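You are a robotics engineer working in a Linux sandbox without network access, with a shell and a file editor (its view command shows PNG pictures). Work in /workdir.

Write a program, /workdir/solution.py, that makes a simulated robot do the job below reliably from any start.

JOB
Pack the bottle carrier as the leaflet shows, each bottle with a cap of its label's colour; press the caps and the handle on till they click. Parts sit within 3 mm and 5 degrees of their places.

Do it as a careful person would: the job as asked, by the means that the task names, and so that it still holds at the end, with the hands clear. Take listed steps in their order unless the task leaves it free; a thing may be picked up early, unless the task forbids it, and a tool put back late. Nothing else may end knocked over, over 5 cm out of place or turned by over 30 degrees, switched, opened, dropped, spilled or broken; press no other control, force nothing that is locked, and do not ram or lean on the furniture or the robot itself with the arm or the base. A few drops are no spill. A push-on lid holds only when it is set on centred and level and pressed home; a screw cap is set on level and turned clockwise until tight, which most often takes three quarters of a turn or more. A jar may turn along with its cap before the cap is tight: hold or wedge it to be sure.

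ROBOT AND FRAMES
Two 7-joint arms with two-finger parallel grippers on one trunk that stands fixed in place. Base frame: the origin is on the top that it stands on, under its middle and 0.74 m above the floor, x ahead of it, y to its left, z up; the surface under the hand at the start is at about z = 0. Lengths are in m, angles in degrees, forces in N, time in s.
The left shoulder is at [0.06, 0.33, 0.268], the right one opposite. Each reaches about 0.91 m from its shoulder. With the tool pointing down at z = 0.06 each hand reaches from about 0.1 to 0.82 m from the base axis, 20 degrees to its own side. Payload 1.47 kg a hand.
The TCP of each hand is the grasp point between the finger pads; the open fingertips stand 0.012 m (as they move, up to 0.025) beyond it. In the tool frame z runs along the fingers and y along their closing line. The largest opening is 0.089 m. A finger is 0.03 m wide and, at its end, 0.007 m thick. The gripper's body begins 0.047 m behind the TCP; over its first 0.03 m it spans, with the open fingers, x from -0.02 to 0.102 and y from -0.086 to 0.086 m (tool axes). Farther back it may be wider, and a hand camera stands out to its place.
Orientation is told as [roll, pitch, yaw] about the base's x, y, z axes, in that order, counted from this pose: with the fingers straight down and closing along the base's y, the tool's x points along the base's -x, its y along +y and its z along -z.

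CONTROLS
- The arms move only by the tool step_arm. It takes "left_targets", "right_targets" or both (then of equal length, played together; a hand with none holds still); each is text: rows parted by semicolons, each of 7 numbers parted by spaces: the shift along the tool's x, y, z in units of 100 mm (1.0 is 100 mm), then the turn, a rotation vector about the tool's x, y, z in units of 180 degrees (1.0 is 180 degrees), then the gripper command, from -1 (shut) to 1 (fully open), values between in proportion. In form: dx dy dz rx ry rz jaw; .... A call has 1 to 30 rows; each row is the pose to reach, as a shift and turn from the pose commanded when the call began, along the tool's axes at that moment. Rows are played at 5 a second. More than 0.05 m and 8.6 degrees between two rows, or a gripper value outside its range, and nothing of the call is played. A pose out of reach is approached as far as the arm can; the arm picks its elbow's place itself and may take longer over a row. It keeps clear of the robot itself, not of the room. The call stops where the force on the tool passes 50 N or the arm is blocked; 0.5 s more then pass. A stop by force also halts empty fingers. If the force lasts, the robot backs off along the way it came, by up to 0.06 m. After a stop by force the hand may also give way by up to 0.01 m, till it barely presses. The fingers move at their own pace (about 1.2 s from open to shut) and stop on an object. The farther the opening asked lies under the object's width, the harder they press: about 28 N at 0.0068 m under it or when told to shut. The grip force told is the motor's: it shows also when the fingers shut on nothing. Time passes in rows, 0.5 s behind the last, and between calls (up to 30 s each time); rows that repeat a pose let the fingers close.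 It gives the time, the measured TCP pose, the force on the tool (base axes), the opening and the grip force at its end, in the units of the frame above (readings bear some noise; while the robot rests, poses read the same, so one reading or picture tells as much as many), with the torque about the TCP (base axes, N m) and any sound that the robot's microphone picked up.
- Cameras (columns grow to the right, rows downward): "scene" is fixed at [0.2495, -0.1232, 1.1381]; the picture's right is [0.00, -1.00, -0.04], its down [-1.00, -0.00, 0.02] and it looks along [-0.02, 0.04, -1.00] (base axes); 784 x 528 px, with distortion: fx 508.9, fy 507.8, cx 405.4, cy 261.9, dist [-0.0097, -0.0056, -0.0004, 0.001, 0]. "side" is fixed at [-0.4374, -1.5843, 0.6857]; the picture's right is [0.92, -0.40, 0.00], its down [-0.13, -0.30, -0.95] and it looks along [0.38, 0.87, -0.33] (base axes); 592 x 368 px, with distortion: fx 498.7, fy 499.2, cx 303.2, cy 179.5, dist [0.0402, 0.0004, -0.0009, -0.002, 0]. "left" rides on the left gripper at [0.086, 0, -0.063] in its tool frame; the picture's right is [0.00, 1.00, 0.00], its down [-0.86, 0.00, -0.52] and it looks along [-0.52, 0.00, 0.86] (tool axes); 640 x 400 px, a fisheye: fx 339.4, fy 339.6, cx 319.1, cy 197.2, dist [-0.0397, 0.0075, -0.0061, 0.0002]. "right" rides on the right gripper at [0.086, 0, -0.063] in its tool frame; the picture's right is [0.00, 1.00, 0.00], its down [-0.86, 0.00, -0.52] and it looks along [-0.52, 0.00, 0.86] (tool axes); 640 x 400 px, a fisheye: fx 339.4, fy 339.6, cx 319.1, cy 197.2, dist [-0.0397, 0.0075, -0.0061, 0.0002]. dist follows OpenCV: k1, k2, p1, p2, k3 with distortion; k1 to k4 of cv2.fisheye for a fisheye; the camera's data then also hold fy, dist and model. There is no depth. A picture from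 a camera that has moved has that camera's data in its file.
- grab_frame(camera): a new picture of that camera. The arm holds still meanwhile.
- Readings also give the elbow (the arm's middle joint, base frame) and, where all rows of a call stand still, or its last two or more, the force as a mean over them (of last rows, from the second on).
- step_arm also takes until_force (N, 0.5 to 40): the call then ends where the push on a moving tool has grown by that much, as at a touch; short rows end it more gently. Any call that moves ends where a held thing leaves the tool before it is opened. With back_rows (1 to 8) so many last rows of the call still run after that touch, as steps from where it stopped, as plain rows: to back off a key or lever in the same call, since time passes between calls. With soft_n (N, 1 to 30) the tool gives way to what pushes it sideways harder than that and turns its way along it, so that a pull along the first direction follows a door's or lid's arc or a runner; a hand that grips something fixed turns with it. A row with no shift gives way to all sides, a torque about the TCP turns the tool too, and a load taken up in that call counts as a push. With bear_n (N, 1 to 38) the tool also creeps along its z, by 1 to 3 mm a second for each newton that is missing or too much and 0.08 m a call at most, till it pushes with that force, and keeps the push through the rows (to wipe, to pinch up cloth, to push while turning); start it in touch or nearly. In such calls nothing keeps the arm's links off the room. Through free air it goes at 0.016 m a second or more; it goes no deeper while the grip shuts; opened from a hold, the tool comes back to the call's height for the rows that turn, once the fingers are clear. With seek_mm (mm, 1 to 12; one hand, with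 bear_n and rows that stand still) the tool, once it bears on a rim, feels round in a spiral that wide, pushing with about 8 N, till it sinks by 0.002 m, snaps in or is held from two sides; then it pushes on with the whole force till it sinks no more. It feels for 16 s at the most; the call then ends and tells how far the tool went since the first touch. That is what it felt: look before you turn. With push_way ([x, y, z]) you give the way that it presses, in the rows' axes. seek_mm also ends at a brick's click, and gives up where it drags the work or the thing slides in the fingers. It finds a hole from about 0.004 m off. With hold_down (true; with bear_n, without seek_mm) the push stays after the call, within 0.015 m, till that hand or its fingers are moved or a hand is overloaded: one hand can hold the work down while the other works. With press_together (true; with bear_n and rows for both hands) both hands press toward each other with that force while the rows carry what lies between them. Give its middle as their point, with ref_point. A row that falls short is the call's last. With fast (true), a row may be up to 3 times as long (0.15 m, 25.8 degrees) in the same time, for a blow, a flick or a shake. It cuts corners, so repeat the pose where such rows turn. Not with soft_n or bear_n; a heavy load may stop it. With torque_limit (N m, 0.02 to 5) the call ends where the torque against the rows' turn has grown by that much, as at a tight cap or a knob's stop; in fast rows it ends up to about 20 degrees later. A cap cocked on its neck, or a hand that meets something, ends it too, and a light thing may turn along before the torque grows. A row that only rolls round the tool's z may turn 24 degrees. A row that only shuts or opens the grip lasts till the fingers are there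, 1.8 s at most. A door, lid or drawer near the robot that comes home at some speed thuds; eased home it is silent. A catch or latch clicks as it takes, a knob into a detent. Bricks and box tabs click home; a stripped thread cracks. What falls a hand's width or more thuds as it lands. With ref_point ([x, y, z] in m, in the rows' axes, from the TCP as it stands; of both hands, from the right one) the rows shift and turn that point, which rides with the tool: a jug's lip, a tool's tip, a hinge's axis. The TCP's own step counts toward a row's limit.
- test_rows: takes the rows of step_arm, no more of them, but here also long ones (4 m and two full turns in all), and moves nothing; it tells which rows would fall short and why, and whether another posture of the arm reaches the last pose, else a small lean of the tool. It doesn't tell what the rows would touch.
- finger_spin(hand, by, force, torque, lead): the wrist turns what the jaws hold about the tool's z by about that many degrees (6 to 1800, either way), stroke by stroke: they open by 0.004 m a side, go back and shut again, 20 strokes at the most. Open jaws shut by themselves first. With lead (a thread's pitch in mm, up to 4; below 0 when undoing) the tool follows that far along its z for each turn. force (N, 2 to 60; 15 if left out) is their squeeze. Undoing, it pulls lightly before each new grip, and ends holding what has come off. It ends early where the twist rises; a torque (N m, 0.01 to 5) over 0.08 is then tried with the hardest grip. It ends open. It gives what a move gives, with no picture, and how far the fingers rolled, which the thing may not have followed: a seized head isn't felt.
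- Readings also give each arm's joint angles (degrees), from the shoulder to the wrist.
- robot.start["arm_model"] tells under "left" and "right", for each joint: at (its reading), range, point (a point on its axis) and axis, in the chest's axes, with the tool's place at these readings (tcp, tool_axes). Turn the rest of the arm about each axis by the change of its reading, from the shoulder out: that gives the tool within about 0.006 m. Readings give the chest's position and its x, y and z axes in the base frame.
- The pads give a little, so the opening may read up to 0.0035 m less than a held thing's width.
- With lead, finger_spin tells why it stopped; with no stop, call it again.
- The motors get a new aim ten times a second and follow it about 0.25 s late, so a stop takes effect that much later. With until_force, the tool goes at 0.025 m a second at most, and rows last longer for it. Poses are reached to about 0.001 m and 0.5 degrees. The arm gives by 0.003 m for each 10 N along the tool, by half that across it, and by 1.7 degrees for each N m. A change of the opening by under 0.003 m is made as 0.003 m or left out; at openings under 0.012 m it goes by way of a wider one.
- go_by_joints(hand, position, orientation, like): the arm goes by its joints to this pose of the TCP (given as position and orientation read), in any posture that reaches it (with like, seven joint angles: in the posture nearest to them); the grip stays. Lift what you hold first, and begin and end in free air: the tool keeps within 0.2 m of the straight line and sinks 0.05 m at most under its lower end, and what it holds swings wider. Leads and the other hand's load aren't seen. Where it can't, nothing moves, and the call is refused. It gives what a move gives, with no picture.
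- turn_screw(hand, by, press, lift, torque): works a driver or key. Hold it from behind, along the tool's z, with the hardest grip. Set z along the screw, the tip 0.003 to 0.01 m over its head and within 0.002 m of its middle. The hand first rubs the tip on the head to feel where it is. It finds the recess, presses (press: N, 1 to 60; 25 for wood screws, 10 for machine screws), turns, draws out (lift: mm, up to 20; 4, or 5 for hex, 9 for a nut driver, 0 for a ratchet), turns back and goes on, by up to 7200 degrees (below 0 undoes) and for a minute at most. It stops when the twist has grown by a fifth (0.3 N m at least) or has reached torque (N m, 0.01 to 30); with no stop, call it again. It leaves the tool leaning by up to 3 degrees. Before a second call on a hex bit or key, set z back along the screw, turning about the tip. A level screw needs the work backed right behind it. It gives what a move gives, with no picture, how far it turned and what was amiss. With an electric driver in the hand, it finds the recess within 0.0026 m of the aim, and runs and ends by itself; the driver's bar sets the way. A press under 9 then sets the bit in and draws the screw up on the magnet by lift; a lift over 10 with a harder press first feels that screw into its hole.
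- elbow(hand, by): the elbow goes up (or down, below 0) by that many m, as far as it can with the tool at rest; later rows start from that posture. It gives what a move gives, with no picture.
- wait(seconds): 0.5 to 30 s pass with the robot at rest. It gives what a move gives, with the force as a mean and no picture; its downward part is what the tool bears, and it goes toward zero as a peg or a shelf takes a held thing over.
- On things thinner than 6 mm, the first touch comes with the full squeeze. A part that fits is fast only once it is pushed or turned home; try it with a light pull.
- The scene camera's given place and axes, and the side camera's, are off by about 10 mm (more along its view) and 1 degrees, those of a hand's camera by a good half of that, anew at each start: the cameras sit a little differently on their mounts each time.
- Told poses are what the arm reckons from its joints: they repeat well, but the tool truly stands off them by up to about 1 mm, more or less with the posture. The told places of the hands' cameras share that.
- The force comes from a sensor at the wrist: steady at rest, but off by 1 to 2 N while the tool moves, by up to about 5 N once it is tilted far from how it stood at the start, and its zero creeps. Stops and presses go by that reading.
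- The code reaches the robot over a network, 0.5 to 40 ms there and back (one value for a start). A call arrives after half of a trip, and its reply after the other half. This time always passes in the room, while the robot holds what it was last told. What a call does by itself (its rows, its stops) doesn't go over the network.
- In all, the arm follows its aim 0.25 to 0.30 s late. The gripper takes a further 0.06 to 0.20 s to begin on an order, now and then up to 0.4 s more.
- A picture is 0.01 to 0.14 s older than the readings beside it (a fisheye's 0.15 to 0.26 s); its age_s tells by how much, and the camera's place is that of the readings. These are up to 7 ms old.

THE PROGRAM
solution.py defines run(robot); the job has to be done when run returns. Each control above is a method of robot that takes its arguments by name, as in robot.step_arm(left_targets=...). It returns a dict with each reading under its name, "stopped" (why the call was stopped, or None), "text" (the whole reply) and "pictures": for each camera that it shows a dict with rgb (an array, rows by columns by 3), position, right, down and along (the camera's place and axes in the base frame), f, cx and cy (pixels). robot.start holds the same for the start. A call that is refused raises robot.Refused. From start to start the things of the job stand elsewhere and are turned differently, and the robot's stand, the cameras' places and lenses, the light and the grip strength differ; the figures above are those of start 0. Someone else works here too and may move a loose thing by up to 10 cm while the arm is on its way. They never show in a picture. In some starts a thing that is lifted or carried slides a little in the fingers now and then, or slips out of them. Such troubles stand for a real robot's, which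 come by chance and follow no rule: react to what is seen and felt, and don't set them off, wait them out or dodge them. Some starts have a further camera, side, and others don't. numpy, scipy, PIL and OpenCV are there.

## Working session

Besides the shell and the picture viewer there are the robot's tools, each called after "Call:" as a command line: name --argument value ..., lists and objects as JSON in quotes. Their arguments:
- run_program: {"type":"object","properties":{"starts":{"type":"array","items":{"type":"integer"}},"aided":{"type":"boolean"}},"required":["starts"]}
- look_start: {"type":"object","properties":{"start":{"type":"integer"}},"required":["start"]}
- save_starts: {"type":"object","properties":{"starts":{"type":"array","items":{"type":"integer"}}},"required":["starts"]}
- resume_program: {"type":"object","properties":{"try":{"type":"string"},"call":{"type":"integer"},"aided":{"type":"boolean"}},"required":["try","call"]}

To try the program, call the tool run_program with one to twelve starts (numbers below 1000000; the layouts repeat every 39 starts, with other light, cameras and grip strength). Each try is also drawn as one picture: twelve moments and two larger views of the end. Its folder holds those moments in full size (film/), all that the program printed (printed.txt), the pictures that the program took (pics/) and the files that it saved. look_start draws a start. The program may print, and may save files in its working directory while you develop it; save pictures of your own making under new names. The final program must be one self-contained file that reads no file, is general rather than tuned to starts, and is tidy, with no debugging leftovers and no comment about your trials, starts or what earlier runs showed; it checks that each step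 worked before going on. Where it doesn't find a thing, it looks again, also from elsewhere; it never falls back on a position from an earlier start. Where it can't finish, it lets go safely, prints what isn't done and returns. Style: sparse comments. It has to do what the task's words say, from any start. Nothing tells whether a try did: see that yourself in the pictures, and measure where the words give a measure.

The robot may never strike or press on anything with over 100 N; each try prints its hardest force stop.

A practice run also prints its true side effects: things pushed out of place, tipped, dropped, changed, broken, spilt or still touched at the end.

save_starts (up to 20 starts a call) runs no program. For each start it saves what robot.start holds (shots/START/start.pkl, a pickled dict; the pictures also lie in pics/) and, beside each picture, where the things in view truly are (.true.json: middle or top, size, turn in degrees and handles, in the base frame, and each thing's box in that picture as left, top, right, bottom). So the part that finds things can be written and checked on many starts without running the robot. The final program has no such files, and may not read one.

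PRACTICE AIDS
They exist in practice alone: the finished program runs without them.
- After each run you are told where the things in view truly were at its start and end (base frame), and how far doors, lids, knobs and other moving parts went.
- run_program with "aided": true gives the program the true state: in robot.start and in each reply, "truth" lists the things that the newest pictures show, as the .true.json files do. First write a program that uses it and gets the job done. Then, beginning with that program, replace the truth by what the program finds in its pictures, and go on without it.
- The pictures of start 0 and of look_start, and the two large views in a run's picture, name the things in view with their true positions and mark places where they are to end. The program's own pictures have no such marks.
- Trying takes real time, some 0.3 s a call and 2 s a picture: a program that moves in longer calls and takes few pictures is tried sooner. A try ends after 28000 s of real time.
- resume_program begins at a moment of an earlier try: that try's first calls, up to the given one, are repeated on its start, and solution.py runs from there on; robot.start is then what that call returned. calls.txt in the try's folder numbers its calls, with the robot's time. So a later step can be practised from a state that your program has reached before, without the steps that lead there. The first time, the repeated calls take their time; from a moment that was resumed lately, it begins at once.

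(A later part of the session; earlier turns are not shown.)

```bash
cd /workdir; cat src/k_job.py
```

```text
# ---------------------------------------------------------------- the job

ENTRY = {"long": RIM - FLOOR, "short": RIM - FLOOR, "bottle": RIM - FLOOR, "cap": 0.125 - CAP_SEAT,
         "handle": PEG - HANDLE_SEAT}  # how far above its seat a part first meets the carrier
NEAR_TRIES = 0.001 * np.array([(-1.2, 0), (-2.2, 0), (-1.7, 0.8), (-1.7, -0.8), (-4, 0), (-6, 0), (-8.5, 0)])
FAR_TRIES = 0.001 * np.array([(1.3, 0)] + 4 * [(0, 1), (0, -1), (-1, 0), (2.5, 0)])  # a step along, a place across
SPIRAL = np.r_[[0 * EZ], 0.001 * circle(4), 0.002 * circle(8)]


def steps_for(order):
    """Each part with its seat in the carrier's frame, in the leaflet's order."""
    cells = [(colour, shift(CELL_X * (i - 1), y, FLOOR)) for i, colour in enumerate(order) for y in both(CELL_Y)]
    return ([Thing("long", T=shift(z=FLOOR))] + [Thing("short", T=planar(x, 0, 90, FLOOR)) for x in both(CELL_Y)]
            + [Thing("bottle", colour, T) for colour, T in cells]
            + [Thing("cap", colour, T @ shift(z=CAP_SEAT)) for colour, T in cells]
            + [Thing("handle", T=shift(z=HANDLE_SEAT))])


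class Stuck(Exception):
    """The job cannot go on."""


class Job(Hands):
    unsure = None  # the arm that has yet to press the last part home
    fallen = None  # a part that has yet to be found again, where it left the fingers

    def lookouts(self, arm, room, T):
        """Poses near T from which the hand's camera has the carrier in view past the load, the best first."""
        carrier, ahead = self.world.one("carrier"), np.cross(EZ, T[:3, 1])

        def worth(P):
            shot = arm.preview(P)
            others = self.world.around(shot, arm.load, carrier)
            seen = min(sight_of(shot, carrier, others)[0], len(outline_of(shot, carrier, others)[0]) / 400, 0.6)
            clear = np.isfinite(room.strain(P)) and room.free([P], arm.gap, arm.load) > 0.015
            if arm.load.kind in HALF:
                behind = 9 * end_line(shot, arm.load, np.linspace(-0.012, 0.012, 9))
                seen -= 0.25 * in_the_way(shot, self.world.around(shot)[1:], behind).any()
            return seen * clear - apart(P, T)[0]

        aside = {"handle": both(0.075), "long": both(0.075), "short": (0, *both(0.1)), "bottle": (0, *both(0.06)), "cap": [0]}
        offsets = itertools.product((0, *both(0.04), *both(0.08), *both(0.12)), aside[arm.load.kind], (0, 0.04))
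        return sorted((shift(*(x * ahead + y * T[:3, 1] + z * EZ)) @ T for x, y, z in offsets), key=worth, reverse=True)

    def measure_carrier(self, arm, shot, degrees):
        carrier = self.world.one("carrier")
        C = measure(shot, carrier, self.world.around(shot, arm.load, carrier), 0.0012, degrees)
        carrier.place.T = planar(*C[:2, 3], yaw_of(C))
        return C

    def go_to_seat(self, arm, step):
        """Brings the part close over its seat; gives the seat as the hand's camera measures it there."""
        world, kind = self.world, step.kind
        for rank in range(5):
            carrier = self.need("carrier")[0]
            room, before = world.room(arm.hand), carrier.T
            for _, way in itertools.islice(self.ways_to_seat(room, kind, before @ step.T, inv(arm.load.T)), 6):
                if path := self.plan(arm, room, self.lookouts(arm, room, way[0])[rank], way):
                    break
            else:
                raise Trouble(f"the {step} cannot be brought to its seat")
            arm.travel(path, room)
            local = min(copies(kind, step.T), key=lambda F: apart(before @ F, way[1] @ arm.load.T)[1])
            shot = arm.look()
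            self.check_load(arm, shot)
            if not world.follow(shot, carrier, arm.load):
                world.forget(carrier)
            elif apart(carrier.T, before)[0] < 0.012:
                break
        else:
            raise Trouble("the carrier was not found where it was looked for")
        over = shift(z=ENTRY[kind] + (0.014 if kind in ("bottle", "handle") else 0.022)) @ carrier.T @ local @ inv(arm.load.T)
        corks = [self.cork_in(arm, shot, carrier.T, local)] if kind == "cap" else []
        arm.move(pose((*over[:2, 3], arm.aim[2, 3]), over[:3, :3]))
        arm.way = way
        arm.lower(over)
        shot = arm.look()
        self.check_load(arm, shot)
        C = self.measure_carrier(arm, shot, 0.4)
        if kind == "cap":
            local = next((F for F in [self.cork_in(arm, shot, C, local), *corks] if F is not None), None)
            if local is None:
                raise Trouble(f"the top of the {step.colour} bottle is not to be seen")
        return C @ local

    @staticmethod
    def cork_in(arm, shot, C, local):
        """A cap's seat in the frame of the carrier at C, as the cork of its bottle shows it; None if it does not."""
        bottle = Thing("bottle", T=C @ local @ shift(z=-CAP_SEAT), parts=shape("bottle")[-1:])
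        try:
            return inv(C) @ measure(shot, bottle, [fingers_in(shot), arm.load], 0.0015, 0) @ shift(z=CAP_SEAT)
        except Trouble:
            return None

    def height(self, arm, seat, point=(0, 0, 0)):
        """How far a point of the load is above the level of its seat."""
        return apply(inv(seat) @ arm.pose @ arm.load.T, point)[2]

    def aim_load(self, arm, L, point):
        """Brings the load to the pose L, till that point of it is as near sideways as the arm gets."""
        T = L @ inv(arm.load.T)
        for _ in range(3):
            arm.line(T)
            miss = apply(inv(L) @ arm.pose @ arm.load.T, point) - point
            if abs(miss[1]) < 0.0003:
                break
            T = shift(*L[:3, 1] * -miss[1]) @ T

    def gauge_on_rim(self, arm, seat):
        """Rests each end of a divider on the rim beside its groove, which shows how it hangs in the fingers.

        Tells whether it hung level enough for that to be sure."""
        kind, lows = arm.load.kind, []
        rim, held, span = seat @ shift(0, 0.02 if kind == "long" else 0.006, ENTRY[kind]), inv(arm.load.T), HALF[kind] - 0.009
        up = self.height(arm, rim)
        arm.line(rim @ shift(z=up) @ held)
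        for end in (-1, 1):
            arm.line(rim @ shift(end * 0.009, 0, up) @ held)
            free = arm.wrench  # dev
            if not arm.land(rim @ shift(end * 0.009, 0, -0.014) @ held, 2, 0.002, (rim @ held)[2, 3] + 0.001):
                raise Trouble(f"the {arm.load} did not meet the rim")
            self.note("rim", end * 0.001, arm, seat, end * span * EX, free)  # dev
            lows.append(self.height(arm, rim, end * span * EX))
            up = self.height(arm, rim) + 0.007
            arm.line(rim @ shift(end * 0.009, 0, up) @ held)
        arm.line(rim @ shift(z=up) @ held)
        pads = pads_on(arm.load)
        slope = (lows[1] - lows[0]) / (2 * span)
        sunk = np.mean(lows) + slope * pads[0, 3]
        arm.load.place.T = arm.load.T @ pads @ shift(z=-sunk) @ turn(EY, np.degrees(slope)) @ inv(pads)
        arm.load.place.T = by_end(arm.load, arm.sighting)
        return abs(slope) < 0.016

    def slot_in(self, arm, seat):
        """Sets one corner of a divider in its groove, then the other, and lowers it."""
        if not any(self.gauge_on_rim(arm, seat) for _ in range(3)):
            raise Trouble(f"the {arm.load} does not hang level")
        kind, held = arm.load.kind, inv(arm.load.T)
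        near, rim = HALF[kind] * EX, ENTRY[kind]
        tilt = np.degrees(0.0035 / HALF[kind])

        def corner_at(x, y, z, pitch, yaw=0.0):
            return seat @ shift(HALF[kind] + x, y, rim + z) @ turn(EZ, yaw) @ turn(EY, pitch) @ shift(-HALF[kind])

        def sinks(depth):
            free = arm.wrench
            arm.line(shift(z=-depth) @ arm.aim)
            self.note("peck", depth, arm, seat, near * (1 if depth < 0.0062 else -1), free)  # dev
            met = (arm.wrench - free)[2] > 1.8 or (arm.wrench - free)[3:] @ seat[:3, 1] > 0.16
            if met:
                arm.line(shift(z=depth) @ arm.aim)
            return not met

        for x, centre in NEAR_TRIES:
            self.aim_load(arm, corner_at(x, centre, 0.002, tilt), near)
            if sinks(0.006):
                break
        else:
            raise Trouble(f"the {arm.load} did not find its groove")
        y = apply(inv(seat) @ arm.pose @ arm.load.T, near)[1]
        held = shift(y=(arm.aim - arm.pose)[:3, 3] @ seat[:3, 1]) @ held  # the arm stands a little off its aim
        for misses, (ahead, side) in enumerate(FAR_TRIES + (0, centre)):
            x += ahead
            if misses and ahead > 0:  # the corner may push the carrier round
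                arm.line(corner_at(x, y, -0.004, tilt) @ held)
                before = self.world.one("carrier").T
                self.measure_carrier(arm, arm.look(), 1.5)
                seat = self.world.one("carrier").T @ inv(before) @ seat
                x, y, _ = apply(inv(seat) @ arm.aim @ inv(held), near) - near
            yaw = np.degrees((y - side) / 2 / HALF[kind])
            arm.line(corner_at(x, y, -0.004, tilt, yaw) @ held)
            if sinks(0.0065):
                break
        else:
            raise Trouble(f"the {arm.load} did not find its second groove")
        free = arm.wrench
        arm.line(corner_at(x - 0.0004, y, -0.009, 0, yaw) @ held)
        self.note("level", 0, arm, seat, -near, free)  # dev
        if misses and (arm.wrench - free)[3:] @ seat[:3, 1] > 0.17:
            raise Trouble(f"the {arm.load} turned in the fingers")
        low = corner_at(x - 0.0004, y, LET_GO[kind] - rim, 0, yaw) @ held
        for wide in (0.0012, 0.0018, 0.0025, 0.0025):
            touched = arm.feel(low, 4, 0.003)
            self.note("down", wide, arm, seat, 0 * EX)  # dev
            if not touched or arm.pose[2, 3] < low[2, 3] + 0.004:
                return
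            here = pose((*low[:2, 3], arm.pose[2, 3]), low[:3, :3])
            arm.play([shift(*wide * d - 0.004 * EZ) @ here for d in circle(10)] + [here])
            self.note("wig", wide, arm, seat, 0 * EX)  # dev
        raise Trouble(f"the {arm.load} sticks")

    def push_in(self, arm, seat, tries):
        """Feels for the opening, and lowers the part till it rests within reach of its seat."""
        kind, held = arm.load.kind, inv(arm.load.T)
        arm.line(shift(z=ENTRY[kind] + 0.003) @ seat @ held)
        miss = (arm.pose @ arm.load.T - seat)[:3, 3] * (1, 1, 0)
        for offset in SPIRAL[:tries]:
            here = shift(*offset - miss) @ seat
            arm.line(shift(z=ENTRY[kind] + 0.003) @ here @ held)
            free = arm.wrench  # dev
            if not arm.feel(shift(z=ENTRY[kind] - 0.007) @ here @ held, 3.5, 0.0015):
                arm.feel(shift(z=-0.003) @ here @ held, 5, 0.004)
            self.note("push", offset[0], arm, seat, 0 * EX, free)  # dev
            if self.height(arm, seat) < min(ENTRY[kind] / 2, 0.012):
                return
            arm.line(pose((*arm.aim[:2, 3], (shift(z=ENTRY[kind] + 0.003) @ here @ held)[2, 3]), arm.aim[:3, :3]))
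        raise Trouble(f"the {arm.load} did not go in")

    def press(self, arm, point, force):
        """Presses on a point of the carrier's frame with the fingertips; gives how far above it they stopped."""
        world = self.world
        at, room = apply(world.one("carrier").T, point), world.room(arm.hand)
        arm.opening, ways = 0.0, []
        for yaw, pitch in itertools.product(range(0, 360, 15), (0, -15, 15, 30)):
            T = planar(*at[:2], yaw, at[2] + 0.006) @ FLIP @ turn(EY, pitch) @ shift(-0.013 * np.sign(-pitch), 0, -tip(0))
            ways.append(way_down(T, OVER - at[2] + 0.01))
        turns = [abs(bearing(arm.hand, way[0])[3] - arm.bearing[3]) / 200 for way in ways]
        for _, way in itertools.islice(room.visits(ways, 0.0, turns), 20):
            if path := self.plan(arm, room, way[0], way[1:]):
                break
        else:
            raise Trouble("the fingertips cannot get there")
        arm.travel(path, room)
        arm.grip(0)
        arm.way = way
        arm.feel(way[1], force, 0.01) or arm.feel(shift(z=-0.012 - 0.0007 * force) @ way[1], force, 0.0015)
        height = arm.pose[2, 3] - way[1][2, 3] + 0.006
        arm.back_out()
        return height

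    def press_home(self, arm, step):
        """Presses on a part in its seat till it is home, as its height or its click tells."""
        kind, snaps = step.kind, arm.snaps
        top = apply(step.T, ({"long": 0.012, "short": 0.025}.get(kind, 0), 0, HEIGHT[kind]))
        least, most = (-0.001, 0.0032) if kind == "cap" else (-0.006, 0.005)
        for force in (38, 40, 40) if kind in ("cap", "handle") else (8, 15, 25):
            height = self.press(arm, top, force)
            self.note("height", height, arm)  # dev
            if arm.snaps > snaps or least < height < most:
                return True
            if height < 0:
                return False
        raise Stuck(f"the {step} stays {1000 * height:.0f} mm too high")

    def pack(self, step, attempt):
        kind = step.kind
        arm = next((arm for arm in self.arms.values() if arm.load), None) or self.fetch(step)
        seat = self.go_to_seat(arm, step)
        snaps = arm.snaps
        if kind in HALF:
            self.slot_in(arm, seat)
        else:
            self.push_in(arm, seat, 13 if attempt else 5)
        if kind in ("cap", "handle") and arm.snaps == snaps:
            arm.feel(shift(z=-0.014) @ arm.aim, 17, 0.001)
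        self.check_grip(arm)
        self.unsure = None if kind == "bottle" or (kind == "cap" and arm.snaps > snaps) else arm
        self.world.packed.append(step)
        self.let_go(arm)

    def recover(self, step):
        """After a mishap: backs the hands out, and notes a part that has left the fingers."""
        for arm in self.arms.values():
            if arm.load:
                arm.grip(0)
            if arm.load and not arm.holds(arm.load.width):
                self.fallen, arm.load = arm.load.at(arm.pose @ arm.load.T), None
                print(f"The {self.fallen} fell")
                seats = [carrier.T @ step.T for carrier in self.world.all("carrier") if str(self.fallen) == str(step)]
                if any(np.linalg.norm((self.fallen.T - seat)[:2, 3]) < 0.012 for seat in seats):
                    self.world.packed.append(step)
                    self.unsure = arm
                else:
                    self.world.leave(self.fallen)
            arm.back_out()

    def try_step(self, step, attempt):
        """Carries a step on from wherever it stands."""
        world = self.world
        if attempt:
            self.recover(step)
        for arm in self.arms.values():
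            if arm.load and (arm.load.was or str(arm.load) != str(step) or attempt % 3 == 0):
                arm.failures += 1.5
                self.set_down(arm)
        if step not in world.packed:
            if self.fallen:
                part, self.fallen = self.fallen, None
                self.view(part.T[:3, 3] * (1, 1, 0), 0.4)
                self.search(part.kind, part.colour, world.due[part.kind, part.colour])
            self.pack(step, attempt)
        if self.unsure and not self.press_home(self.unsure, step):
            world.packed.remove(step)
            world.leave(step)
            self.fallen = step.at(world.one("carrier").T @ step.T)
            raise Trouble("it is not in its seat")
        self.unsure = self.fallen = None

    def persist(self, name, action):
        """Repeats an action, which is told the number of the attempt, till it goes through."""
        for attempt in range(9):
            try:
                return action(attempt)
            except Trouble as trouble:
                print(f"{name}: {trouble}")
                if isinstance(trouble, Blocked):
                    self.world.note_bump(trouble)
        raise Stuck(f"the {name} failed too often")

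    def stand_clear(self):
        """Sets down whatever is still held, failing a free spot right where it is, and takes both arms aside."""
        for action, arm in itertools.product((Arm.back_out, self.set_down, self.lay_down, self.park), self.arms.values()):
            try:
                if arm.load or action in (Arm.back_out, self.park):
                    action(arm)
            except Trouble as trouble:
                print(trouble)

    def work(self):
        steps = steps_for(COLOURS)
        try:
            self.persist("look round", lambda _: self.prepare())
            steps = steps_for(self.order)
            del steps[:len(self.world.packed)]  # dev
            while steps:
                self.persist(steps[0], functools.partial(self.try_step, steps[0]))
                steps.pop(0)
        except Exception as reason:  # whatever ends the job, the hands still have to let go safely
            print(f"Stopped: {reason}")
        self.stand_clear()
        print("Not done: " + ", ".join(map(str, steps)) if steps else "The carrier is packed.")


def run(robot):
    Job(robot).work()
```

```bash
cd /workdir; cat src/j_hands.py
```

```text
# ---------------------------------------------------------------- picking parts up and setting them down

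CAP_SEAT, HANDLE_SEAT = 0.1024, 0.1677
SLIDES = ((0, 0, 0), (0, -0.005, 0), (0, -0.01, 0), (0.004, 0, 0), (-0.004, 0, 0), (-0.008, 0, 0), (0.004, -0.005, 0),
          (0, 0, 4), (0, 0, -4), (0, 0, 9), (0, 0, -9))  # ahead, up and swing of a part in the fingers
LET_GO = {"long": 0.036, "short": 0.005}  # how far above its seat a divider is released


class BoxedIn(Trouble):
    """No hand has room to take a part."""


def measure(shot, thing, others, side, degrees):
    """The place of a thing in a close picture, which has to show it about where it is expected."""
    trial = thing.at(thing.T)
    share, length = fit([(shot, trial, others)], [resting(trial, side, degrees, 0.0006, 0.05)], (10, 5, 2.5))[0]
    if share < 0.25 or length < 15:
        raise Trouble(f"the {thing} is not where it was")
    return trial.T


def pads_on(load):
    """Where the fingers press on their load, in its frame: y along their closing line, z up as it was picked."""
    R = rests_of(load.kind)[load.was].T[:3, :3].T
    return pose(apply(inv(load.T), (0, 0, tip(load.width) - 0.01)), R)


class Hands(Survey):
    def ways_to_seat(self, room, kind, seat, G):
        low = shift(z=LET_GO.get(kind, 0)) @ seat
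        ways = [way_down(F @ G, OVER - low[2, 3]) for F in copies(kind, low)]
        return room.visits(ways, GRIP[kind].width + 0.008 * (kind not in HALF))

    def seat_cost(self, room, step, G):
        """How awkward it is to bring a part that is held so to its seat."""
        if abs(G[0, 3]) > 0.07:  # held by its very end, a part cannot be aimed well
            return np.inf
        return next(self.ways_to_seat(room, step.kind, self.world.one("carrier").T @ step.T, G), (np.inf,))[0]

    def hand_for_seat(self, step, but=None):
        """The hand that gets to this step's seat most easily, with that one thing gone; None if neither does."""
        rooms = [self.world.room(hand, but) for hand in HANDS]
        options = [(hold.cost, (room, step, hold.G)) for room in rooms for hold in holds_for(step.kind, 0)]
        return next((option[0].hand for _, option in cheapest(options, lambda option: self.seat_cost(*option))), None)

    def choose_hold(self, things, step, direct):
        """Yields an arm, a part, a hold and the way to it; if direct, such that the part can go to its seat."""
        kind, ways = step.kind, {}
        room, holds = functools.cache(self.world.room), {t: list(holds_for(kind, t.tipped)) for t in things}

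        @functools.cache
        def putting(hand, i):
            return self.seat_cost(room(hand), step, list(holds_for(kind, 0))[i].G)

        def taking(option):
            hand, thing, i = option
            onward, hold = putting(hand, i) if direct else 0, holds[thing][i]
            if not np.isfinite(onward):
                return np.inf
            sides = [way_to_take(thing.at(F), hold.approach) for F in copies(kind, thing.T)]
            found = room(hand, thing).visits(sides, hold.width + OPEN)
            cost, first = next(found, (np.inf, None))
            ways[option] = itertools.chain([first], (way for _, way in itertools.islice(found, 1)))
            return cost + onward

        options = [(hold.cost + 0.3 * arm.parked + arm.failures, (arm.hand, thing, i)) for arm in self.arms.values()
                   for thing in things if not (direct and thing.tipped) for i, hold in enumerate(holds[thing])]
        for _, (hand, thing, i) in cheapest(options, taking):
            for way in ways[hand, thing, i]:
                yield self.arms[hand], thing, holds[thing][i], way, direct

    def go_over(self, step, aside):
        """Brings a hand over a part for this step; gives the arm, the part, the hold and whether it is direct."""
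        world = self.world
        for _ in range(5):
            self.need("carrier")
            things = [t for t in self.need(step.kind, step.colour) if not aside or apart(t.T, step.T)[0] < 0.03]
            choices = (itertools.islice(self.choose_hold(things, step, direct), 12) for direct in (True, False)[aside:])
            for arm, thing, hold, way, direct in itertools.chain.from_iterable(choices):
                room, arm.opening = world.room(arm.hand), hold.width + OPEN
                if path := self.plan(arm, room, way[0], way[1:]):
                    break
            else:
                for thing in things:
                    self.checked = []
                    self.view(thing.middle, 0.35)
                    if thing not in self.checked:
                        world.forget(thing)
                raise BoxedIn(f"no hand can take the {step}")
            before, loose, self.checked = thing.at(way[1] @ inv(hold.approach)), list(world.things), []
            in_view = not thing.tipped and sight_of(arm.preview(way[0]), thing, [])[0] > 0.97
            if not in_view:
                self.view(thing.middle, 0.3, [arm.hand])
                if not (path := self.plan(arm, room, way[0], way[1:])):
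                    continue
            arm.travel(path, room)
            if in_view:
                self.look(arm)
            source = thing if thing in loose else world.source_of(thing)
            if source not in self.checked:
                world.forget(source)
                continue
            poses = [F for t in world.supply(step.kind, step.colour) for F in copies(step.kind, t.T)]
            near = [F for F in poses if apart(F, before.T)[0] < 0.02 and apart(F, before.T)[1] < 20]
            if near:
                thing = thing.at(min(near, key=lambda F: apart(F, before.T)[1]))
                way = way_to_take(thing, hold.approach)
                if next(world.room(arm.hand, thing).visits([way], arm.opening), None):
                    arm.way = way
                    return arm, thing, hold, direct
        raise Trouble(f"the {step} was not found where it was looked for")

    def take(self, step, aside=False):
        """Lifts a part for this step, or that very part to set it aside; gives the arm and whether it suits the seat."""
        world, kind = self.world, step.kind
        arm, thing, hold, direct = self.go_over(step, aside)
        back = unit(arm.way[0][:3, 3] - arm.way[1][:3, 3])
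        arm.move(arm.way[0])
        arm.lower(shift(*0.04 * back) @ arm.way[1])
        T = thing.T
        if not thing.tipped:
            shot = arm.look()
            others = world.beside(thing) + [fingers_in(shot)]
            T = measure(shot, thing, others, 0.003, 0 if thing.colour else 2)
            if kind in HALF:
                T = by_end(thing.at(T), sight_end(shot, thing.at(T), others))
        there = T @ hold.approach
        arm.move(shift(*0.025 * back) @ there)
        if thing.tipped and kind != "bottle" and arm.land(shift(z=-0.001) @ there, 3, 0.005, there[2, 3] + 0.003):
            arm.line(shift(z=0.0005) @ arm.pose)
        else:
            arm.lower(there)
        arm.grip(0)
        if not arm.holds(hold.width):
            arm.grip(hold.width + OPEN)
            world.forget(world.source_of(thing))
            raise Trouble(f"the fingers did not close on the {step}")
        held = from_vec(to_vec(inv(arm.pose) @ there) * (1, 0, 1, 0, 1, 0)) @ inv(hold.G)
        arm.load, arm.sighting = Thing(kind, step.colour, held, hand=arm.hand), None
        arm.load.width, arm.load.was = hold.width, thing.tipped
        world.lift(thing)
        arm.back_out()
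        self.check_grip(arm)
        cocked = kind == "cap" and arm.gap > hold.width + 0.0005
        return arm, direct and not cocked

    @staticmethod
    def check_grip(arm):
        if not arm.holds(arm.load.width):
            raise Trouble(f"the {arm.load} left the fingers")

    def check_load(self, arm, shot):
        """Measures how the part lies in the fingers, where it may have slid down or swung."""
        self.check_grip(arm)
        load, tried = arm.load, []
        if load.kind in HALF and load.was < 2:
            if not load.was and (sighting := sight_end(shot, load, self.world.around(shot))) is not None:
                self.note("end", apply(inv(load.T), by_end(load, sighting)[:3, 3])[0], arm)  # dev
                arm.sighting, load.place.T = sighting, by_end(load, sighting)
            return
        loose = 0.05 if load.kind == "cap" else 1  # a cap is too small to show its distance, and too light to swing
        pads = pads_on(load)
        for x, z, swing in SLIDES:
            trial = load.at(load.T)
            trial.place.expect((0.003 * loose, 0.0004, 0.003, 0.3, 2 * loose, 0.1), pads)
            trial.place.T = load.T @ pads @ shift(x * loose, 0, z) @ turn(EY, swing * loose) @ inv(pads)
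            share, _ = fit([(shot, trial, self.world.around(shot))], [trial.place], (8, 4, 2.5))[0]
            tried.append((share - 2 * apart(trial.T, load.T)[0], trial))
        share, best = max(tried, key=lambda t: t[0])
        if share > 0.3:
            arm.load = best
        return share  # dev

    def let_go(self, arm, wider=0.008):
        arm.grip(arm.load.width + wider)
        arm.load = None
        arm.back_out()

    def free_spots(self, room, size, taker):
        """Gives (cost, spot) for places on the table with room for a part of that size, which the taker should reach too."""
        spots = np.array(list(itertools.product(np.arange(0.15, 0.7, 0.035), np.arange(-0.7, 0.71, 0.035), [0])))
        on_top = table_in(self.overview)
        spots = spots[np.all([on_top(spots + d) for d in 0.12 * circle(8)], 0)]
        cloud = room.cloud[::5] * (1, 1, 0)
        space = np.array([spacing(cloud, spot) for spot in spots]) - size / 2
        reach = np.max([np.linalg.norm((spots - SHOULDER[hand])[:, :2], axis=1) for hand in (room.hand, taker)], 0)
        costs = 4 * ramp(space, 0.1, 0.02) + 2 * np.linalg.norm(spots - (0.45, 0, 0), axis=1) + 5 * ramp(reach, 0.62, 0.85)
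        return [(costs[i], spots[i]) for i in np.argsort(costs) if space[i] > 0.02][:40]

    def go_over_spot(self, arm, taker):
        """Takes the load over a free spot; one that had fallen a quarter turn nearer to standing, if the hand can."""
        load, room = arm.load, self.world.room(arm.hand)
        spots = self.free_spots(room, np.ptp(load.cloud, axis=0).max(), taker)

        def onward(way):
            part = load.at(way[1] @ load.T)
            holds = list(holds_for(part.kind, part.tipped))[:20]
            ways = [way_to_take(part, hold.approach) for hold in holds]
            return next(room.visits(ways, holds[0].width + OPEN, [hold.cost for hold in holds]), (9,))[0]

        for tipped in sorted({max(load.was - 1, 0), load.was}):
            low = rests_of(load.kind)[tipped].T @ inv(load.T)
            ways = [way_down(planar(x, y, yaw) @ low, OVER) for _, (x, y, _) in spots for yaw in range(0, 360, 30)]
            visits = room.visits(ways, load.width + OPEN, [cost for cost, _ in spots for _ in range(12)])
            for _, way in itertools.islice(cheapest(itertools.islice(visits, 60), onward), 40):
                if path := self.plan(arm, room, way[0], way[1:]):
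                    arm.travel(path, room)
                    return way
        raise Trouble(f"there is no place to set the {load} down")

    def set_down(self, arm, taker=None):
        """Sets the load on a spot that the hand's camera shows to be free."""
        world = self.world
        for _ in range(3):
            way, load = self.go_over_spot(arm, taker or arm.hand), arm.load
            shot = arm.look()
            self.check_load(arm, shot)
            world.see(shot, arm.load)
            if world.room(arm.hand).free(way[1:], load.width + OPEN, load) > 0:
                break
        else:
            raise Trouble(f"the spots for the {load} were taken")
        spot, arm.way = way[1] @ load.T, way
        low = spot @ inv(arm.load.T)
        for height, step in ((0.012, 0.04), (-0.004, 0.002)):
            if arm.land(shift(z=height) @ low, 3, step, low[2, 3] + 0.002):
                break
        self.check_grip(arm)
        world.leave(load, spot)
        self.let_go(arm, OPEN)

    def lay_down(self, arm):
        """Lowers the load onto whatever is under it, and lets go."""
        arm.way = arm.aim, shift(z=0.015 - arm.aim[2, 3]) @ arm.aim
        if arm.holds(arm.load.width):
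            arm.land(arm.way[1], 3, 0.04, 0)
        self.let_go(arm, OPEN)

    def set_aside(self, choices):
        """Moves the first of these loose parts that a hand can take."""
        for _, thing in choices:
            with contextlib.suppress(BoxedIn):
                return self.set_down(self.take(thing, True)[0])

    def make_room(self, step):
        """Sets aside the loose part that stands closest to a part for this step."""
        wanted = [apply(t.T, t.cloud[::7]) for t in self.need(step.kind, step.colour)]
        loose = [t for t in self.world.things if t.kind in GRIP and (t.kind, t.colour) != (step.kind, step.colour)]
        gaps = [(min(spacing(apply(t.T, t.cloud[::7]), cloud) for cloud in wanted), t) for t in loose]
        self.set_aside(cheapest([(gap, t) for gap, t in gaps if gap < 0.12], lambda t: 0))

    def clear_seat(self, step):
        """Sets loose parts aside till a hand can get to this step's seat; gives that hand."""
        for _ in range(4):
            seat = self.need("carrier")[0].T @ step.T
            if hand := self.hand_for_seat(step):
                return hand
            near = [(apart(t.T, seat)[0], t) for t in self.world.things if t.kind in GRIP and apart(t.T, seat)[0] < 0.3]
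            self.set_aside(cheapest(near, lambda t: 0 if self.hand_for_seat(step, t) else 1))
        raise Trouble(f"no hand can get to the seat of the {step}")

    def fetch(self, step):
        """Gives the arm that holds this step's part, ready for its seat; stands it up or moves it first if need be."""
        refusals = 0
        for _ in range(8):
            taker = self.clear_seat(step)
            try:
                arm, direct = self.take(step)
            except BoxedIn:
                refusals += 1
                if refusals > 2:
                    raise
                if refusals == 2:
                    self.make_room(step)
                continue
            if direct:
                return arm
            self.set_down(arm, taker)
        raise Trouble(f"the {step} could not be taken in a way that suits its seat")
```

```bash
cd /workdir; cat mock.py mc.py; (OMP_NUM_THREADS=1 nohup python mock.py > mock.out 2>&1 &)
```

```text
from dev import *
import dev, types
LAY=pickle.load(open('/workdir/lay.pkl','rb'))
class Refused(Exception): pass
def mock_job(k, verbose=False, jitter=None):
    st=pickle.load(open(f'/workdir/shots/{k}/start.pkl','rb'))
    rb=types.SimpleNamespace(start=st,Refused=Refused)
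    j=Job(rb); w=j.world; j.order=COLOURS; j.stats=dict(rows=0,parks=0,wall=9,apart=9)
    for kind,c,T in LAY[k]:
        if jitter is not None and kind=='carrier': T=shift(*jitter)@T
        if kind=='short': continue
        if kind=='long':
            sh=[U for q,_,U in LAY[k] if q=='short'][0]; T=planar(*T[:2,3],yaw_of(T))
            if apply(inv(T),sh[:3,3])[1]>0: T=T@turn(EZ,180)
            kind,T='rack',T@shift(y=-0.04)
        t=w.model(kind,c).at(T); t.merit=1; w.things.append(t)
        if kind=='leaflet':
            wall=T@inv(LEAN)@shift(y=0.22); ahead=-apply(inv(wall),list(SHOULDER.values()))[:,1].max(); w.wall=wall@shift(y=max(0,0.16-ahead))
    for a in j.arms.values(): a.shot=Shot(st['pictures'][a.hand],a.mount,a.hand,a.pose,a.gap); a.job=j; a.reply=dict(a.reply)
    return j
def play(self,path,**o):
    self.parked=False; j=self.job; j.stats['rows']+=len(path)+3; b=self.bearing[3]
    for T in path:
        n=bearing(self.hand,T)[3]; b=n+360*round((b-n)/360)
    j.stats['apart']=min(j.stats['apart'],self.off_other(path)); j.stats['wall']=min(j.stats['wall'],min(Room.off_wall(types.SimpleNamespace(hand=self.hand,wall=j.world.wall),T) for T in path))
    T=self.aim=path[-1]; r=self.reply; h=self.hand
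    r[h+'_position']=T[:3,3]; r[h+'_orientation']=Rotation.from_matrix(T[:3,:3]@DOWN).as_euler('xyz',degrees=True)
    r[h+'_joint angles']=[0]*6+[b*self.sense[6]]; r[h+'_elbow']=bones(h,T)[1]; r[h+'_finger_gap']=self.opening or getattr(self,'want',None) or 0
    return False
Arm.play=play
Arm.call=lambda self,c,**k: dict(self.reply,text='')
def look(self): self.job.checked+=self.job.world.things; return self.preview(self.aim)
Arm.look=look
Survey.look=lambda self,arm: arm.look()
def lfa(self): self.overview=Shot(self.robot.start['pictures']['scene'],Guess(np.eye(4),(0,)*6))
Survey.look_from_above=lfa
World.follow=lambda *a: True
World.see=lambda *a: []
dev.measure=lambda shot,thing,*a: thing.T
dev.sight_end=lambda *a: None
dev.seat_camera=lambda s: None
dev.fit=lambda *a: None
Hands.check_load=lambda *a: None
Job.slot_in=lambda self,arm,seat: arm.line(shift(z=LET_GO[arm.load.kind])@seat@inv(arm.load.T))
Job.push_in=lambda self,arm,seat,n: arm.line(seat@inv(arm.load.T))
Job.press_home=lambda self,arm,step: self.press(arm,apply(step.T,({'long': 0.012, 'short': 0.025}.get(step.kind, 0), 0, HEIGHT[step.kind])),8) is not None
_take=Job.take
def take(self,step,aside=False):
    r,d=_take(self,step,aside); self.log.append(f"{r.hand[0]}{bearing(r.hand,r.aim)[4]:.0f}"+'*'*(not d)); return r,d
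Job.take=take
_go=Job.go_over
def go_over(self,step,aside):
    r=_go(self,step,aside); r[0].want=r[2].width; return r
Job.go_over=go_over
_lg=Job.let_go
def let_go(self,arm,*x):
    _lg(self,arm,*x)
    for a in self.arms.values(): a.want=None
Job.let_go=let_go
def one(k,jitter=None):
    j=mock_job(k,jitter=jitter); j.log=[]; t0=time.time(); msg='ok'
    try:
        j.prepare()
        for step in steps_for(COLOURS):
            msg=str(step); j.try_step(step,0)
        for a in j.arms.values(): j.park(a)
        msg='ok'
    except Trouble as t: msg='FAIL '+msg+': '+str(t)
    return j,f"{k:2d} {msg} rows {j.stats['rows']} wall {j.stats['wall']:.3f} apart {j.stats['apart']:.2f} {time.time()-t0:.0f}s "+' '.join(j.log)
def two(k): return one(k)[1]
def from_state(run,n):
    st=pickle.load(open(rundir(run)+f'/state{n}.pkl','rb')); j=mock_job(int(run.split('.')[1])%39); w=j.world; j.log=[]
    w.slots,w.wall,w.due=st['slots'],st['wall'],st['due']; w.packed+=[Thing(k,c,T) for k,c,T,_ in st['packed']]; w.things=[w.model(k,c).at(T) for k,c,T,_ in st['things']]
    for h,a in j.arms.items():
        d=st['arms'][h]; a.reply=dict(d['reply']); a.aim,a.opening,a.parked=d['aim'],d['opening'],d['parked']
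    j.look_from_above(); return j
if __name__=='__main__':
    from multiprocessing import Pool
    ks=[int(a) for a in sys.argv[1:]] or range(39)
    for r in Pool(2).imap(two,ks): print(r,flush=True)
from mock import *
def moved(k,seed):
    rng=np.random.default_rng(seed); lay=list(LAY[k]); things=[Thing(*t) for t in lay]
    for _ in range(200):
        kind=rng.choice(['carrier','carrier','carrier','cap','bottle','handle']); i=rng.choice([n for n,t in enumerate(lay) if t[0]==kind])
        a=rng.uniform(0,2*np.pi); d=rng.uniform(0.05,0.1); T=shift(d*np.cos(a),d*np.sin(a))@lay[i][2]@turn(EZ,rng.uniform(-10,10)); t=things[i].at(T)
        P=apply(T,t.cloud)*(1,1,0); oth=np.concatenate([apply(o.T,o.cloud) for o in things+fixtures('left') if o is not things[i] and o.kind!='pole'])*(1,1,0)
        if spacing(P[::3],oth[::2])>0.02 and T[0,3]>0.05 and not overlaps(t,[o for o in things if o is not things[i]]):
            lay[i]=(lay[i][0],lay[i][1],T); return lay,f"{kind}({T[0,3]*1e3:.0f},{T[1,3]*1e3:.0f})"
def go(seed):
    k=seed%39
    if k==16: return ''
    old=LAY[k]; LAY[k],what=moved(k,seed)
    try: r=one(k)[1]
    finally: LAY[k]=old
    return f"{seed} {what} {r}"
if __name__=='__main__':
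    from multiprocessing import Pool
    ks=range(int(sys.argv[1]),int(sys.argv[2])) if len(sys.argv)==3 else [int(a) for a in sys.argv[1:] if a.isdigit()]
    for r in Pool(2).imap(go,ks): print(r,flush=True)
```

```bash
cd /workdir; cat src/h_world.py src/i_survey.py
```

```text
# ---------------------------------------------------------------- what is where

class World:
    def __init__(self):
        self.things = []
        self.packed = []
        self.last_carrier = None
        self.slots = list(RACK)
        self.wall = shift(y=9)
        self.bumps = {hand: [] for hand in HANDS}
        self.upset = False  # whether anything has fallen
        self.due = {("carrier", None): 1, ("rack", None): 1, ("long", None): 1, ("short", None): 2,
                    **{(kind, colour): 2 for kind in ("bottle", "cap") for colour in COLOURS}, ("handle", None): 1}

    def all(self, kind, colour=None):
        return [t for t in self.things if (t.kind, t.colour) == (kind, colour)]

    def one(self, kind):
        if not self.all(kind):
            raise Trouble(f"the {kind} is not to be seen")
        return self.all(kind)[0]

    def model(self, kind, colour):
        thing = Thing(kind, colour, parts=rack_shape(self.slots) if kind == "rack" else None)
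        thing.packed = self.packed if kind == "carrier" else []
        return thing

    def dividers(self):
        return [Thing(kind, T=rack.T @ shift(0, y, FLOOR)) for rack in self.all("rack") for kind, y in self.slots]

    def supply(self, kind, colour=None):
        return self.all(kind, colour) + [t for t in self.dividers() if t.kind == kind]

    def around(self, shot, load=None, but=None):
        """Everything that may hide a thing in this picture."""
        hand = [fingers_in(shot)] + ([load] if load else []) if shot.hand else []
        return hand + [part for t in self.things if t is not but for part in [t] + t.contents]

    def beside(self, thing):
        """Every single part but that one."""
        things = [part for t in self.things if t.kind != "rack" for part in [t] + t.contents] + self.dividers()
        things += [Thing("rack", T=rack.T, parts=rack_shape()) for rack in self.all("rack")]
        return [t for t in things if not thing or t.kind != thing.kind or apart(t.T, thing.T)[0] > 0.015]

    def room(self, hand, but=None):
        return Room(hand, self.beside(but), self.wall, self.bumps[hand])

    def note_bump(self, blocked):
        self.bumps[blocked.hand].append(blocked.where)
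        if "robot" not in str(blocked):
            self.wall = self.wall @ shift(y=-0.015)

    def source_of(self, part):
        """The known thing that a part is, or the rack that it stands in."""
        if part.kind in HALF and abs(part.T[2, 3] - FLOOR) < 0.002:
            return next(iter(self.all("rack")), None)
        return min(self.all(part.kind, part.colour), key=lambda t: apart(t.T, part.T)[0], default=None)

    def lift(self, part):
        source = self.source_of(part)
        self.due[part.kind, part.colour] -= 1
        if source.kind == "rack":
            self.set_slot(min(self.slots, key=lambda slot: abs(slot[1] - (inv(source.T) @ part.T)[1, 3])), False)
        else:
            self.forget(source)

    def leave(self, part, T=None):
        """Notes that a part is out of the hand again: set down at T, or fallen."""
        self.due[part.kind, part.colour] += 1
        self.upset = True
        if T is not None:
            self.things.append(Thing(part.kind, part.colour, T))

    def follow(self, shot, thing, load=None):
        """Brings a known thing's place up to date; tells whether it is there."""
        others, trial = self.around(shot, load, thing), thing.at(thing.T)
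        twins = [t for t in others if t.kind == thing.kind]
        found = [trial] if settle(shot, trial, others) > 0.2 and not overlaps(trial, twins) else []
        sure = (thing.kind == "carrier" or (thing.kind in HALF and thing.tipped < 2)
                or (thing.colour and not self.upset and trial.merit > 0.35))
        seen, _, match = sight_of(shot, trial, others)
        plain = seen > 0.9 and from_above(shot, trial.middle)
        # long edges also fit where a thing is off along them
        if (plain and not (found and sure)) or (not found and match < 0.7):
            trial.merit += 0.05
            near = thing.middle, np.ptp(thing.cloud, axis=0).max() / 2 + 0.05
            found += find(shot, thing, others, near, 1, self.upset, 0.22)
        if found:
            self.put(thing, max(found, key=lambda t: t.merit).T)
        return bool(found)

    @staticmethod
    def put(thing, T):
        if thing.kind == "carrier":
            T = min(copies("carrier", T), key=lambda C: apart(C, thing.T)[1])
        thing.place.T = T

    def see(self, shot, load=None):
        """Follows the things in plain view, forgets those that are gone, and looks for those that are missing."""
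        eye, confirmed = shot.camera[:3, 3], []
        if self.upset and shot.hand:
            self.see_slots(shot, load)
        for thing in list(self.things):
            seen, bare, _ = sight_of(shot, thing, self.around(shot, load, thing))
            if thing.kind == "leaflet" or not shot.hand or seen < 0.35 or np.linalg.norm(thing.T[:3, 3] - eye) > 0.6:
                continue
            if self.follow(shot, thing, load):
                confirmed.append(thing)
            elif bare > 0.65 and seen > 0.6:
                self.forget(thing)
        self.see_leaflet(shot, load)
        near = eye, 0.62 if shot.hand else np.inf
        for (kind, colour), due in self.due.items():
            missing = due - len(self.all(kind, colour)) - sum(slot[0] == kind for slot in self.slots)
            if missing > 0:
                found = find(shot, self.model(kind, colour), self.around(shot, load), near, missing, self.upset)
                confirmed += [self.add(thing) for thing in found]
        return confirmed

    def see_slots(self, shot, load):
        """Tells from their overhanging ends which dividers stand in the rack."""
        for rack, slot in itertools.product(self.all("rack"), RACK):
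            ends = [(s * x, slot[1], 0.062) for s in (-1, 1) for x in np.linspace(0.02, HALF[slot[0]] - 0.004, 12)]
            X = apply(rack.seen_from(shot), ends)
            rest = Thing("rack", T=rack.T, parts=rack_shape([other for other in RACK if other != slot]))
            X = X[shot.inside(shot.pixel(X)) & ~in_the_way(shot, self.around(shot, load, rack) + [rest], 9 * X)]
            if len(X) > 7 and np.linalg.norm(X[0]) < 0.45:
                self.set_slot(slot, sample(shot.looks["wood"], shot.pixel(X)).mean() > 0.3)

    def set_slot(self, slot, filled):
        if filled != (slot in self.slots):
            self.slots = [other for other in self.slots if other != slot] + [slot] * bool(filled)
            self.things = [self.model("rack", None).at(t.T) if t.kind == "rack" else t for t in self.things]

    def see_leaflet(self, shot, load):
        """Keeps the best sighting of the leaflet, which also tells where the wall behind it is."""
        known = next(iter(self.all("leaflet")), None)
        if known and known.merit > 0.38:
            return
        for leaflet in find(shot, Thing("leaflet"), self.around(shot, load, known), (0, np.inf)):
            wall = leaflet.T @ inv(LEAN) @ shift(y=0.22)
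            ahead = -apply(inv(wall), list(SHOULDER.values()))[:, 1].max()
            leaflet.merit = leaflet.merit if shot.hand else min(leaflet.merit, 0.37)
            if ahead > 0.05 and (not known or leaflet.merit > known.merit):
                self.things = [t for t in self.things if t is not known] + [leaflet]
                self.wall = wall @ shift(y=max(0, 0.16 - ahead))

    def add(self, thing):
        if thing.kind == "carrier" and self.packed:
            T, thing = thing.T, self.last_carrier
            self.put(thing, T)
        self.things.append(thing)
        return thing

    def forget(self, thing):
        if thing in self.things:
            self.things.remove(thing)
            if thing.kind == "carrier":
                self.last_carrier = thing


# ---------------------------------------------------------------- looking round

IDLE = ((0.4, 0.36, 0), (0.3, 0.57, 0), (0.2, 0.6, -25))  # radius, height and pitch of an idle hand


def seat_camera(shot):
    """Finds how a hand's camera sits from the outline of the fingers."""
    tried = []
    for offset in [side + z * EZ for z in (0, 0.014, -0.012) for side in [0 * EZ, *0.007 * circle(6)]]:
        shot.mount.T = shift(*offset)
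        tried.append((fit([(shot, fingers_in(shot), [])], [shot.mount], (20, 10, 5, 2.5))[0][0], shot.mount.T))
        if tried[-1][0] > 0.75:
            break
    shot.mount.T = max(tried, key=lambda t: t[0])[1]


def viewpoints(point, height):
    """Tool poses from whose camera, at that height, the point is in plain view; each with its pitch."""
    for yaw, pitch in itertools.product(range(0, 360, 20), (0, 20, 35)):
        R = (turn(EZ, yaw) @ FLIP @ turn(EY, pitch))[:3, :3]
        ray = R @ (-0.34, 0, 0.94)
        yield pose(point + ray * (height - point[2]) / ray[2] - R @ LENS[:3, 3], R), pitch


def colour_order(shot, leaflet):
    """The colours of the leaflet's view from above, left to right; None unless they are plain to see."""
    spots = np.array(list(itertools.product(np.arange(0.04, 0.165, 0.002), np.arange(0.01, 0.09, 0.002), [0])))
    uv = shot.project(apply(leaflet.T, spots))
    across = {colour: spots[shot.inside(uv) & (sample(shot.looks[colour], uv) > 0.6), 0] for colour in COLOURS}
    if min(map(len, across.values())) < 45:
        return None
    order = sorted(COLOURS, key=lambda colour: np.median(across[colour]))
    columns = np.diff([np.median(across[colour]) for colour in order])
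    return tuple(order) if np.abs(columns - 0.031).max() < 0.007 else None


class Survey:
    """The two arms and what they know of the table."""

    def __init__(self, robot):
        self.robot, self.world = robot, World()
        self.arms = {hand: Arm(robot, hand) for hand in HANDS}
        self.arms["left"].other, self.arms["right"].other = self.arms["right"], self.arms["left"]
        self.order = self.overview = None
        self.checked = []

    def look(self, arm):
        shot = arm.look()
        self.checked += self.world.see(shot, arm.load)
        for leaflet in self.world.all("leaflet"):
            self.order = self.order or colour_order(shot, leaflet)
        return shot

    def look_from_above(self):
        picture = self.arms["left"].call("grab_frame", camera="scene")["pictures"]["scene"]
        self.overview = Shot(picture, Guess(np.eye(4), (0,) * 6))
        self.world.see(self.overview)

    def park(self, arm, work=()):
        """Takes an arm aside, well away from these poses of the other one."""
        busy = np.concatenate([bones(arm.other.hand, T) for T in (arm.other.aim, *work)])
        if arm.parked and spacing(bones(arm.hand, arm.aim), busy) > 0.3:
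            return
        arm.back_out()
        room, side, spots = self.world.room(arm.hand), np.sign(SHOULDER[arm.hand][1]), []
        arm.untwist(room)
        for (r, z, pitch), azimuth in itertools.product(IDLE, range(-90, 120, 20)):
            T = at_bearing(arm.hand, r, side * azimuth, z, 0, arm.bearing[4] if arm.load else pitch)
            space, off_wall = spacing(bones(arm.hand, T), busy), room.off_wall(T)
            if space > APART + 0.02 and off_wall > 0.025:
                spots.append((abs(azimuth - 70) / 200 + 4 * z + 3 * (ramp(space, 0.35, 0.1) + ramp(off_wall, 0.08, -0.04)), T))
        for _, T in cheapest(spots, lambda T: 0 if room.free([T], arm.gap, arm.load) > 0.02 else np.inf):
            if apart(T, arm.aim)[0] < 0.01:
                break
            if (path := arm.route(T, room)) and arm.can_play(path):
                arm.travel(path, room)
                break
        else:
            return
        arm.parked = True

    def plan(self, arm, room, T, beyond=()):
        """A route to T from which the arm can go on to the poses beyond, with the other one out of the way; or None."""
        self.park(arm.other, [T, *beyond])
        arm.untwist(room)
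        path = arm.route(T, room)
        return path if path and arm.can_play(path + [*beyond]) else None

    def view(self, point, height, hands=HANDS, wrist=None):
        """Takes a hand's camera to where it sees the point; gives the picture, or None."""
        rooms = {hand: self.world.room(hand) for hand in hands}
        options = [(rooms[hand].strain(T) + pitch / 25 + 0.5 * self.arms[hand].parked
                    + (0 if wrist is None else abs(bearing(hand, T)[3] - wrist) / 15), (self.arms[hand], T))
                   for hand in hands for T, pitch in viewpoints(point, height)]
        clear = cheapest(options, lambda o: 0 if rooms[o[0].hand].free([o[1]], o[0].gap, o[0].load) > 0.02 else np.inf)
        for _, (arm, T) in itertools.islice(clear, 4):
            if path := self.plan(arm, rooms[arm.hand], T):
                arm.travel(path, rooms[arm.hand])
                return self.look(arm)
        return None

    def calibrate(self, arm):
        """Refines how the camera sits, from pictures of the carrier and the fingers taken from several sides."""
        shots = []
        for wrist, height, opening in 2 * ((-100, 0.36, 0.0888), (-30, 0.29, 0.0888), (40, 0.36, 0.03), (110, 0.29, 0.06)):
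            carrier, arm.opening = self.need("carrier")[0], opening
            before, self.checked = carrier.T, [t for t in self.checked if t is not carrier]
            shot = self.view(apply(carrier.T, (0, 0, 0.05)), height, [arm.hand], wrist)
            if apart(carrier.T, before)[0] > 0.015:
                shots = []
            if shot and carrier in self.checked:
                shots.append(shot)
            if len(shots) == 4:
                break
        if len(shots) > 1:
            views = [(shot, carrier, self.world.around(shot, but=carrier)) for shot in shots]
            views += [(shot, fingers_in(shot), []) for shot in shots]
            free = [arm.mount, resting(carrier, up=0.0007)]
            fit(views, free, (12, 7, 4))
            fit(views, free + [shot.error for shot in shots], (3, 2.5))
            carrier.place.T = planar(*carrier.T[:2, 3], yaw_of(carrier.T))

    def search(self, kind, colour, count):
        """Looks all over the table till so many things of a kind are known."""
        def short():
            return len(self.world.supply(kind, colour)) < count

        if short():
            for arm in self.arms.values():
                self.park(arm)
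            self.look_from_above()
        for r, azimuth, hand in itertools.product((0.3, 0.62), (-45, 10, 65, -100), HANDS):
            if short():
                self.view(at_bearing(hand, r, azimuth * np.sign(SHOULDER[hand][1]), 0)[:3, 3], 0.42, [hand])

    def need(self, kind, colour=None):
        self.search(kind, colour, 1)
        if not self.world.supply(kind, colour):
            raise Trouble(f"no {Thing(kind, colour)} was found")
        return self.world.supply(kind, colour)

    def read_leaflet(self):
        for hand, height in itertools.product(HANDS, (0.4, 0.3, 0.48)):
            if not self.order:
                self.view(apply(self.world.one("leaflet").T, (0.1, 0.05, 0)), height, [hand])
        if not self.order:
            self.world.forget(self.world.one("leaflet"))
            raise Trouble("the leaflet could not be read")
        return self.world.one("leaflet")

    def prepare(self):
        for arm in self.arms.values():
            seat_camera(arm.look())
            self.look(arm)
        self.look_from_above()
        for arm in self.arms.values():
            self.park(arm)
        self.look_from_above()
        self.need("leaflet")
        for arm in self.arms.values():
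            self.calibrate(arm)
            for thing in list(self.world.things):
                nearest = min(HANDS, key=lambda hand: bearing(hand, thing.T)[0])
                if nearest == arm.hand and thing not in self.checked and thing.kind != "leaflet":
                    self.view(thing.T[:3, 3], 0.42)
        leaflet = self.read_leaflet()
        carrier = self.need("carrier")[0]
        carrier.place.T = max(copies("carrier", carrier.T), key=lambda T: T[:3, 0] @ leaflet.T[:3, 0])
```

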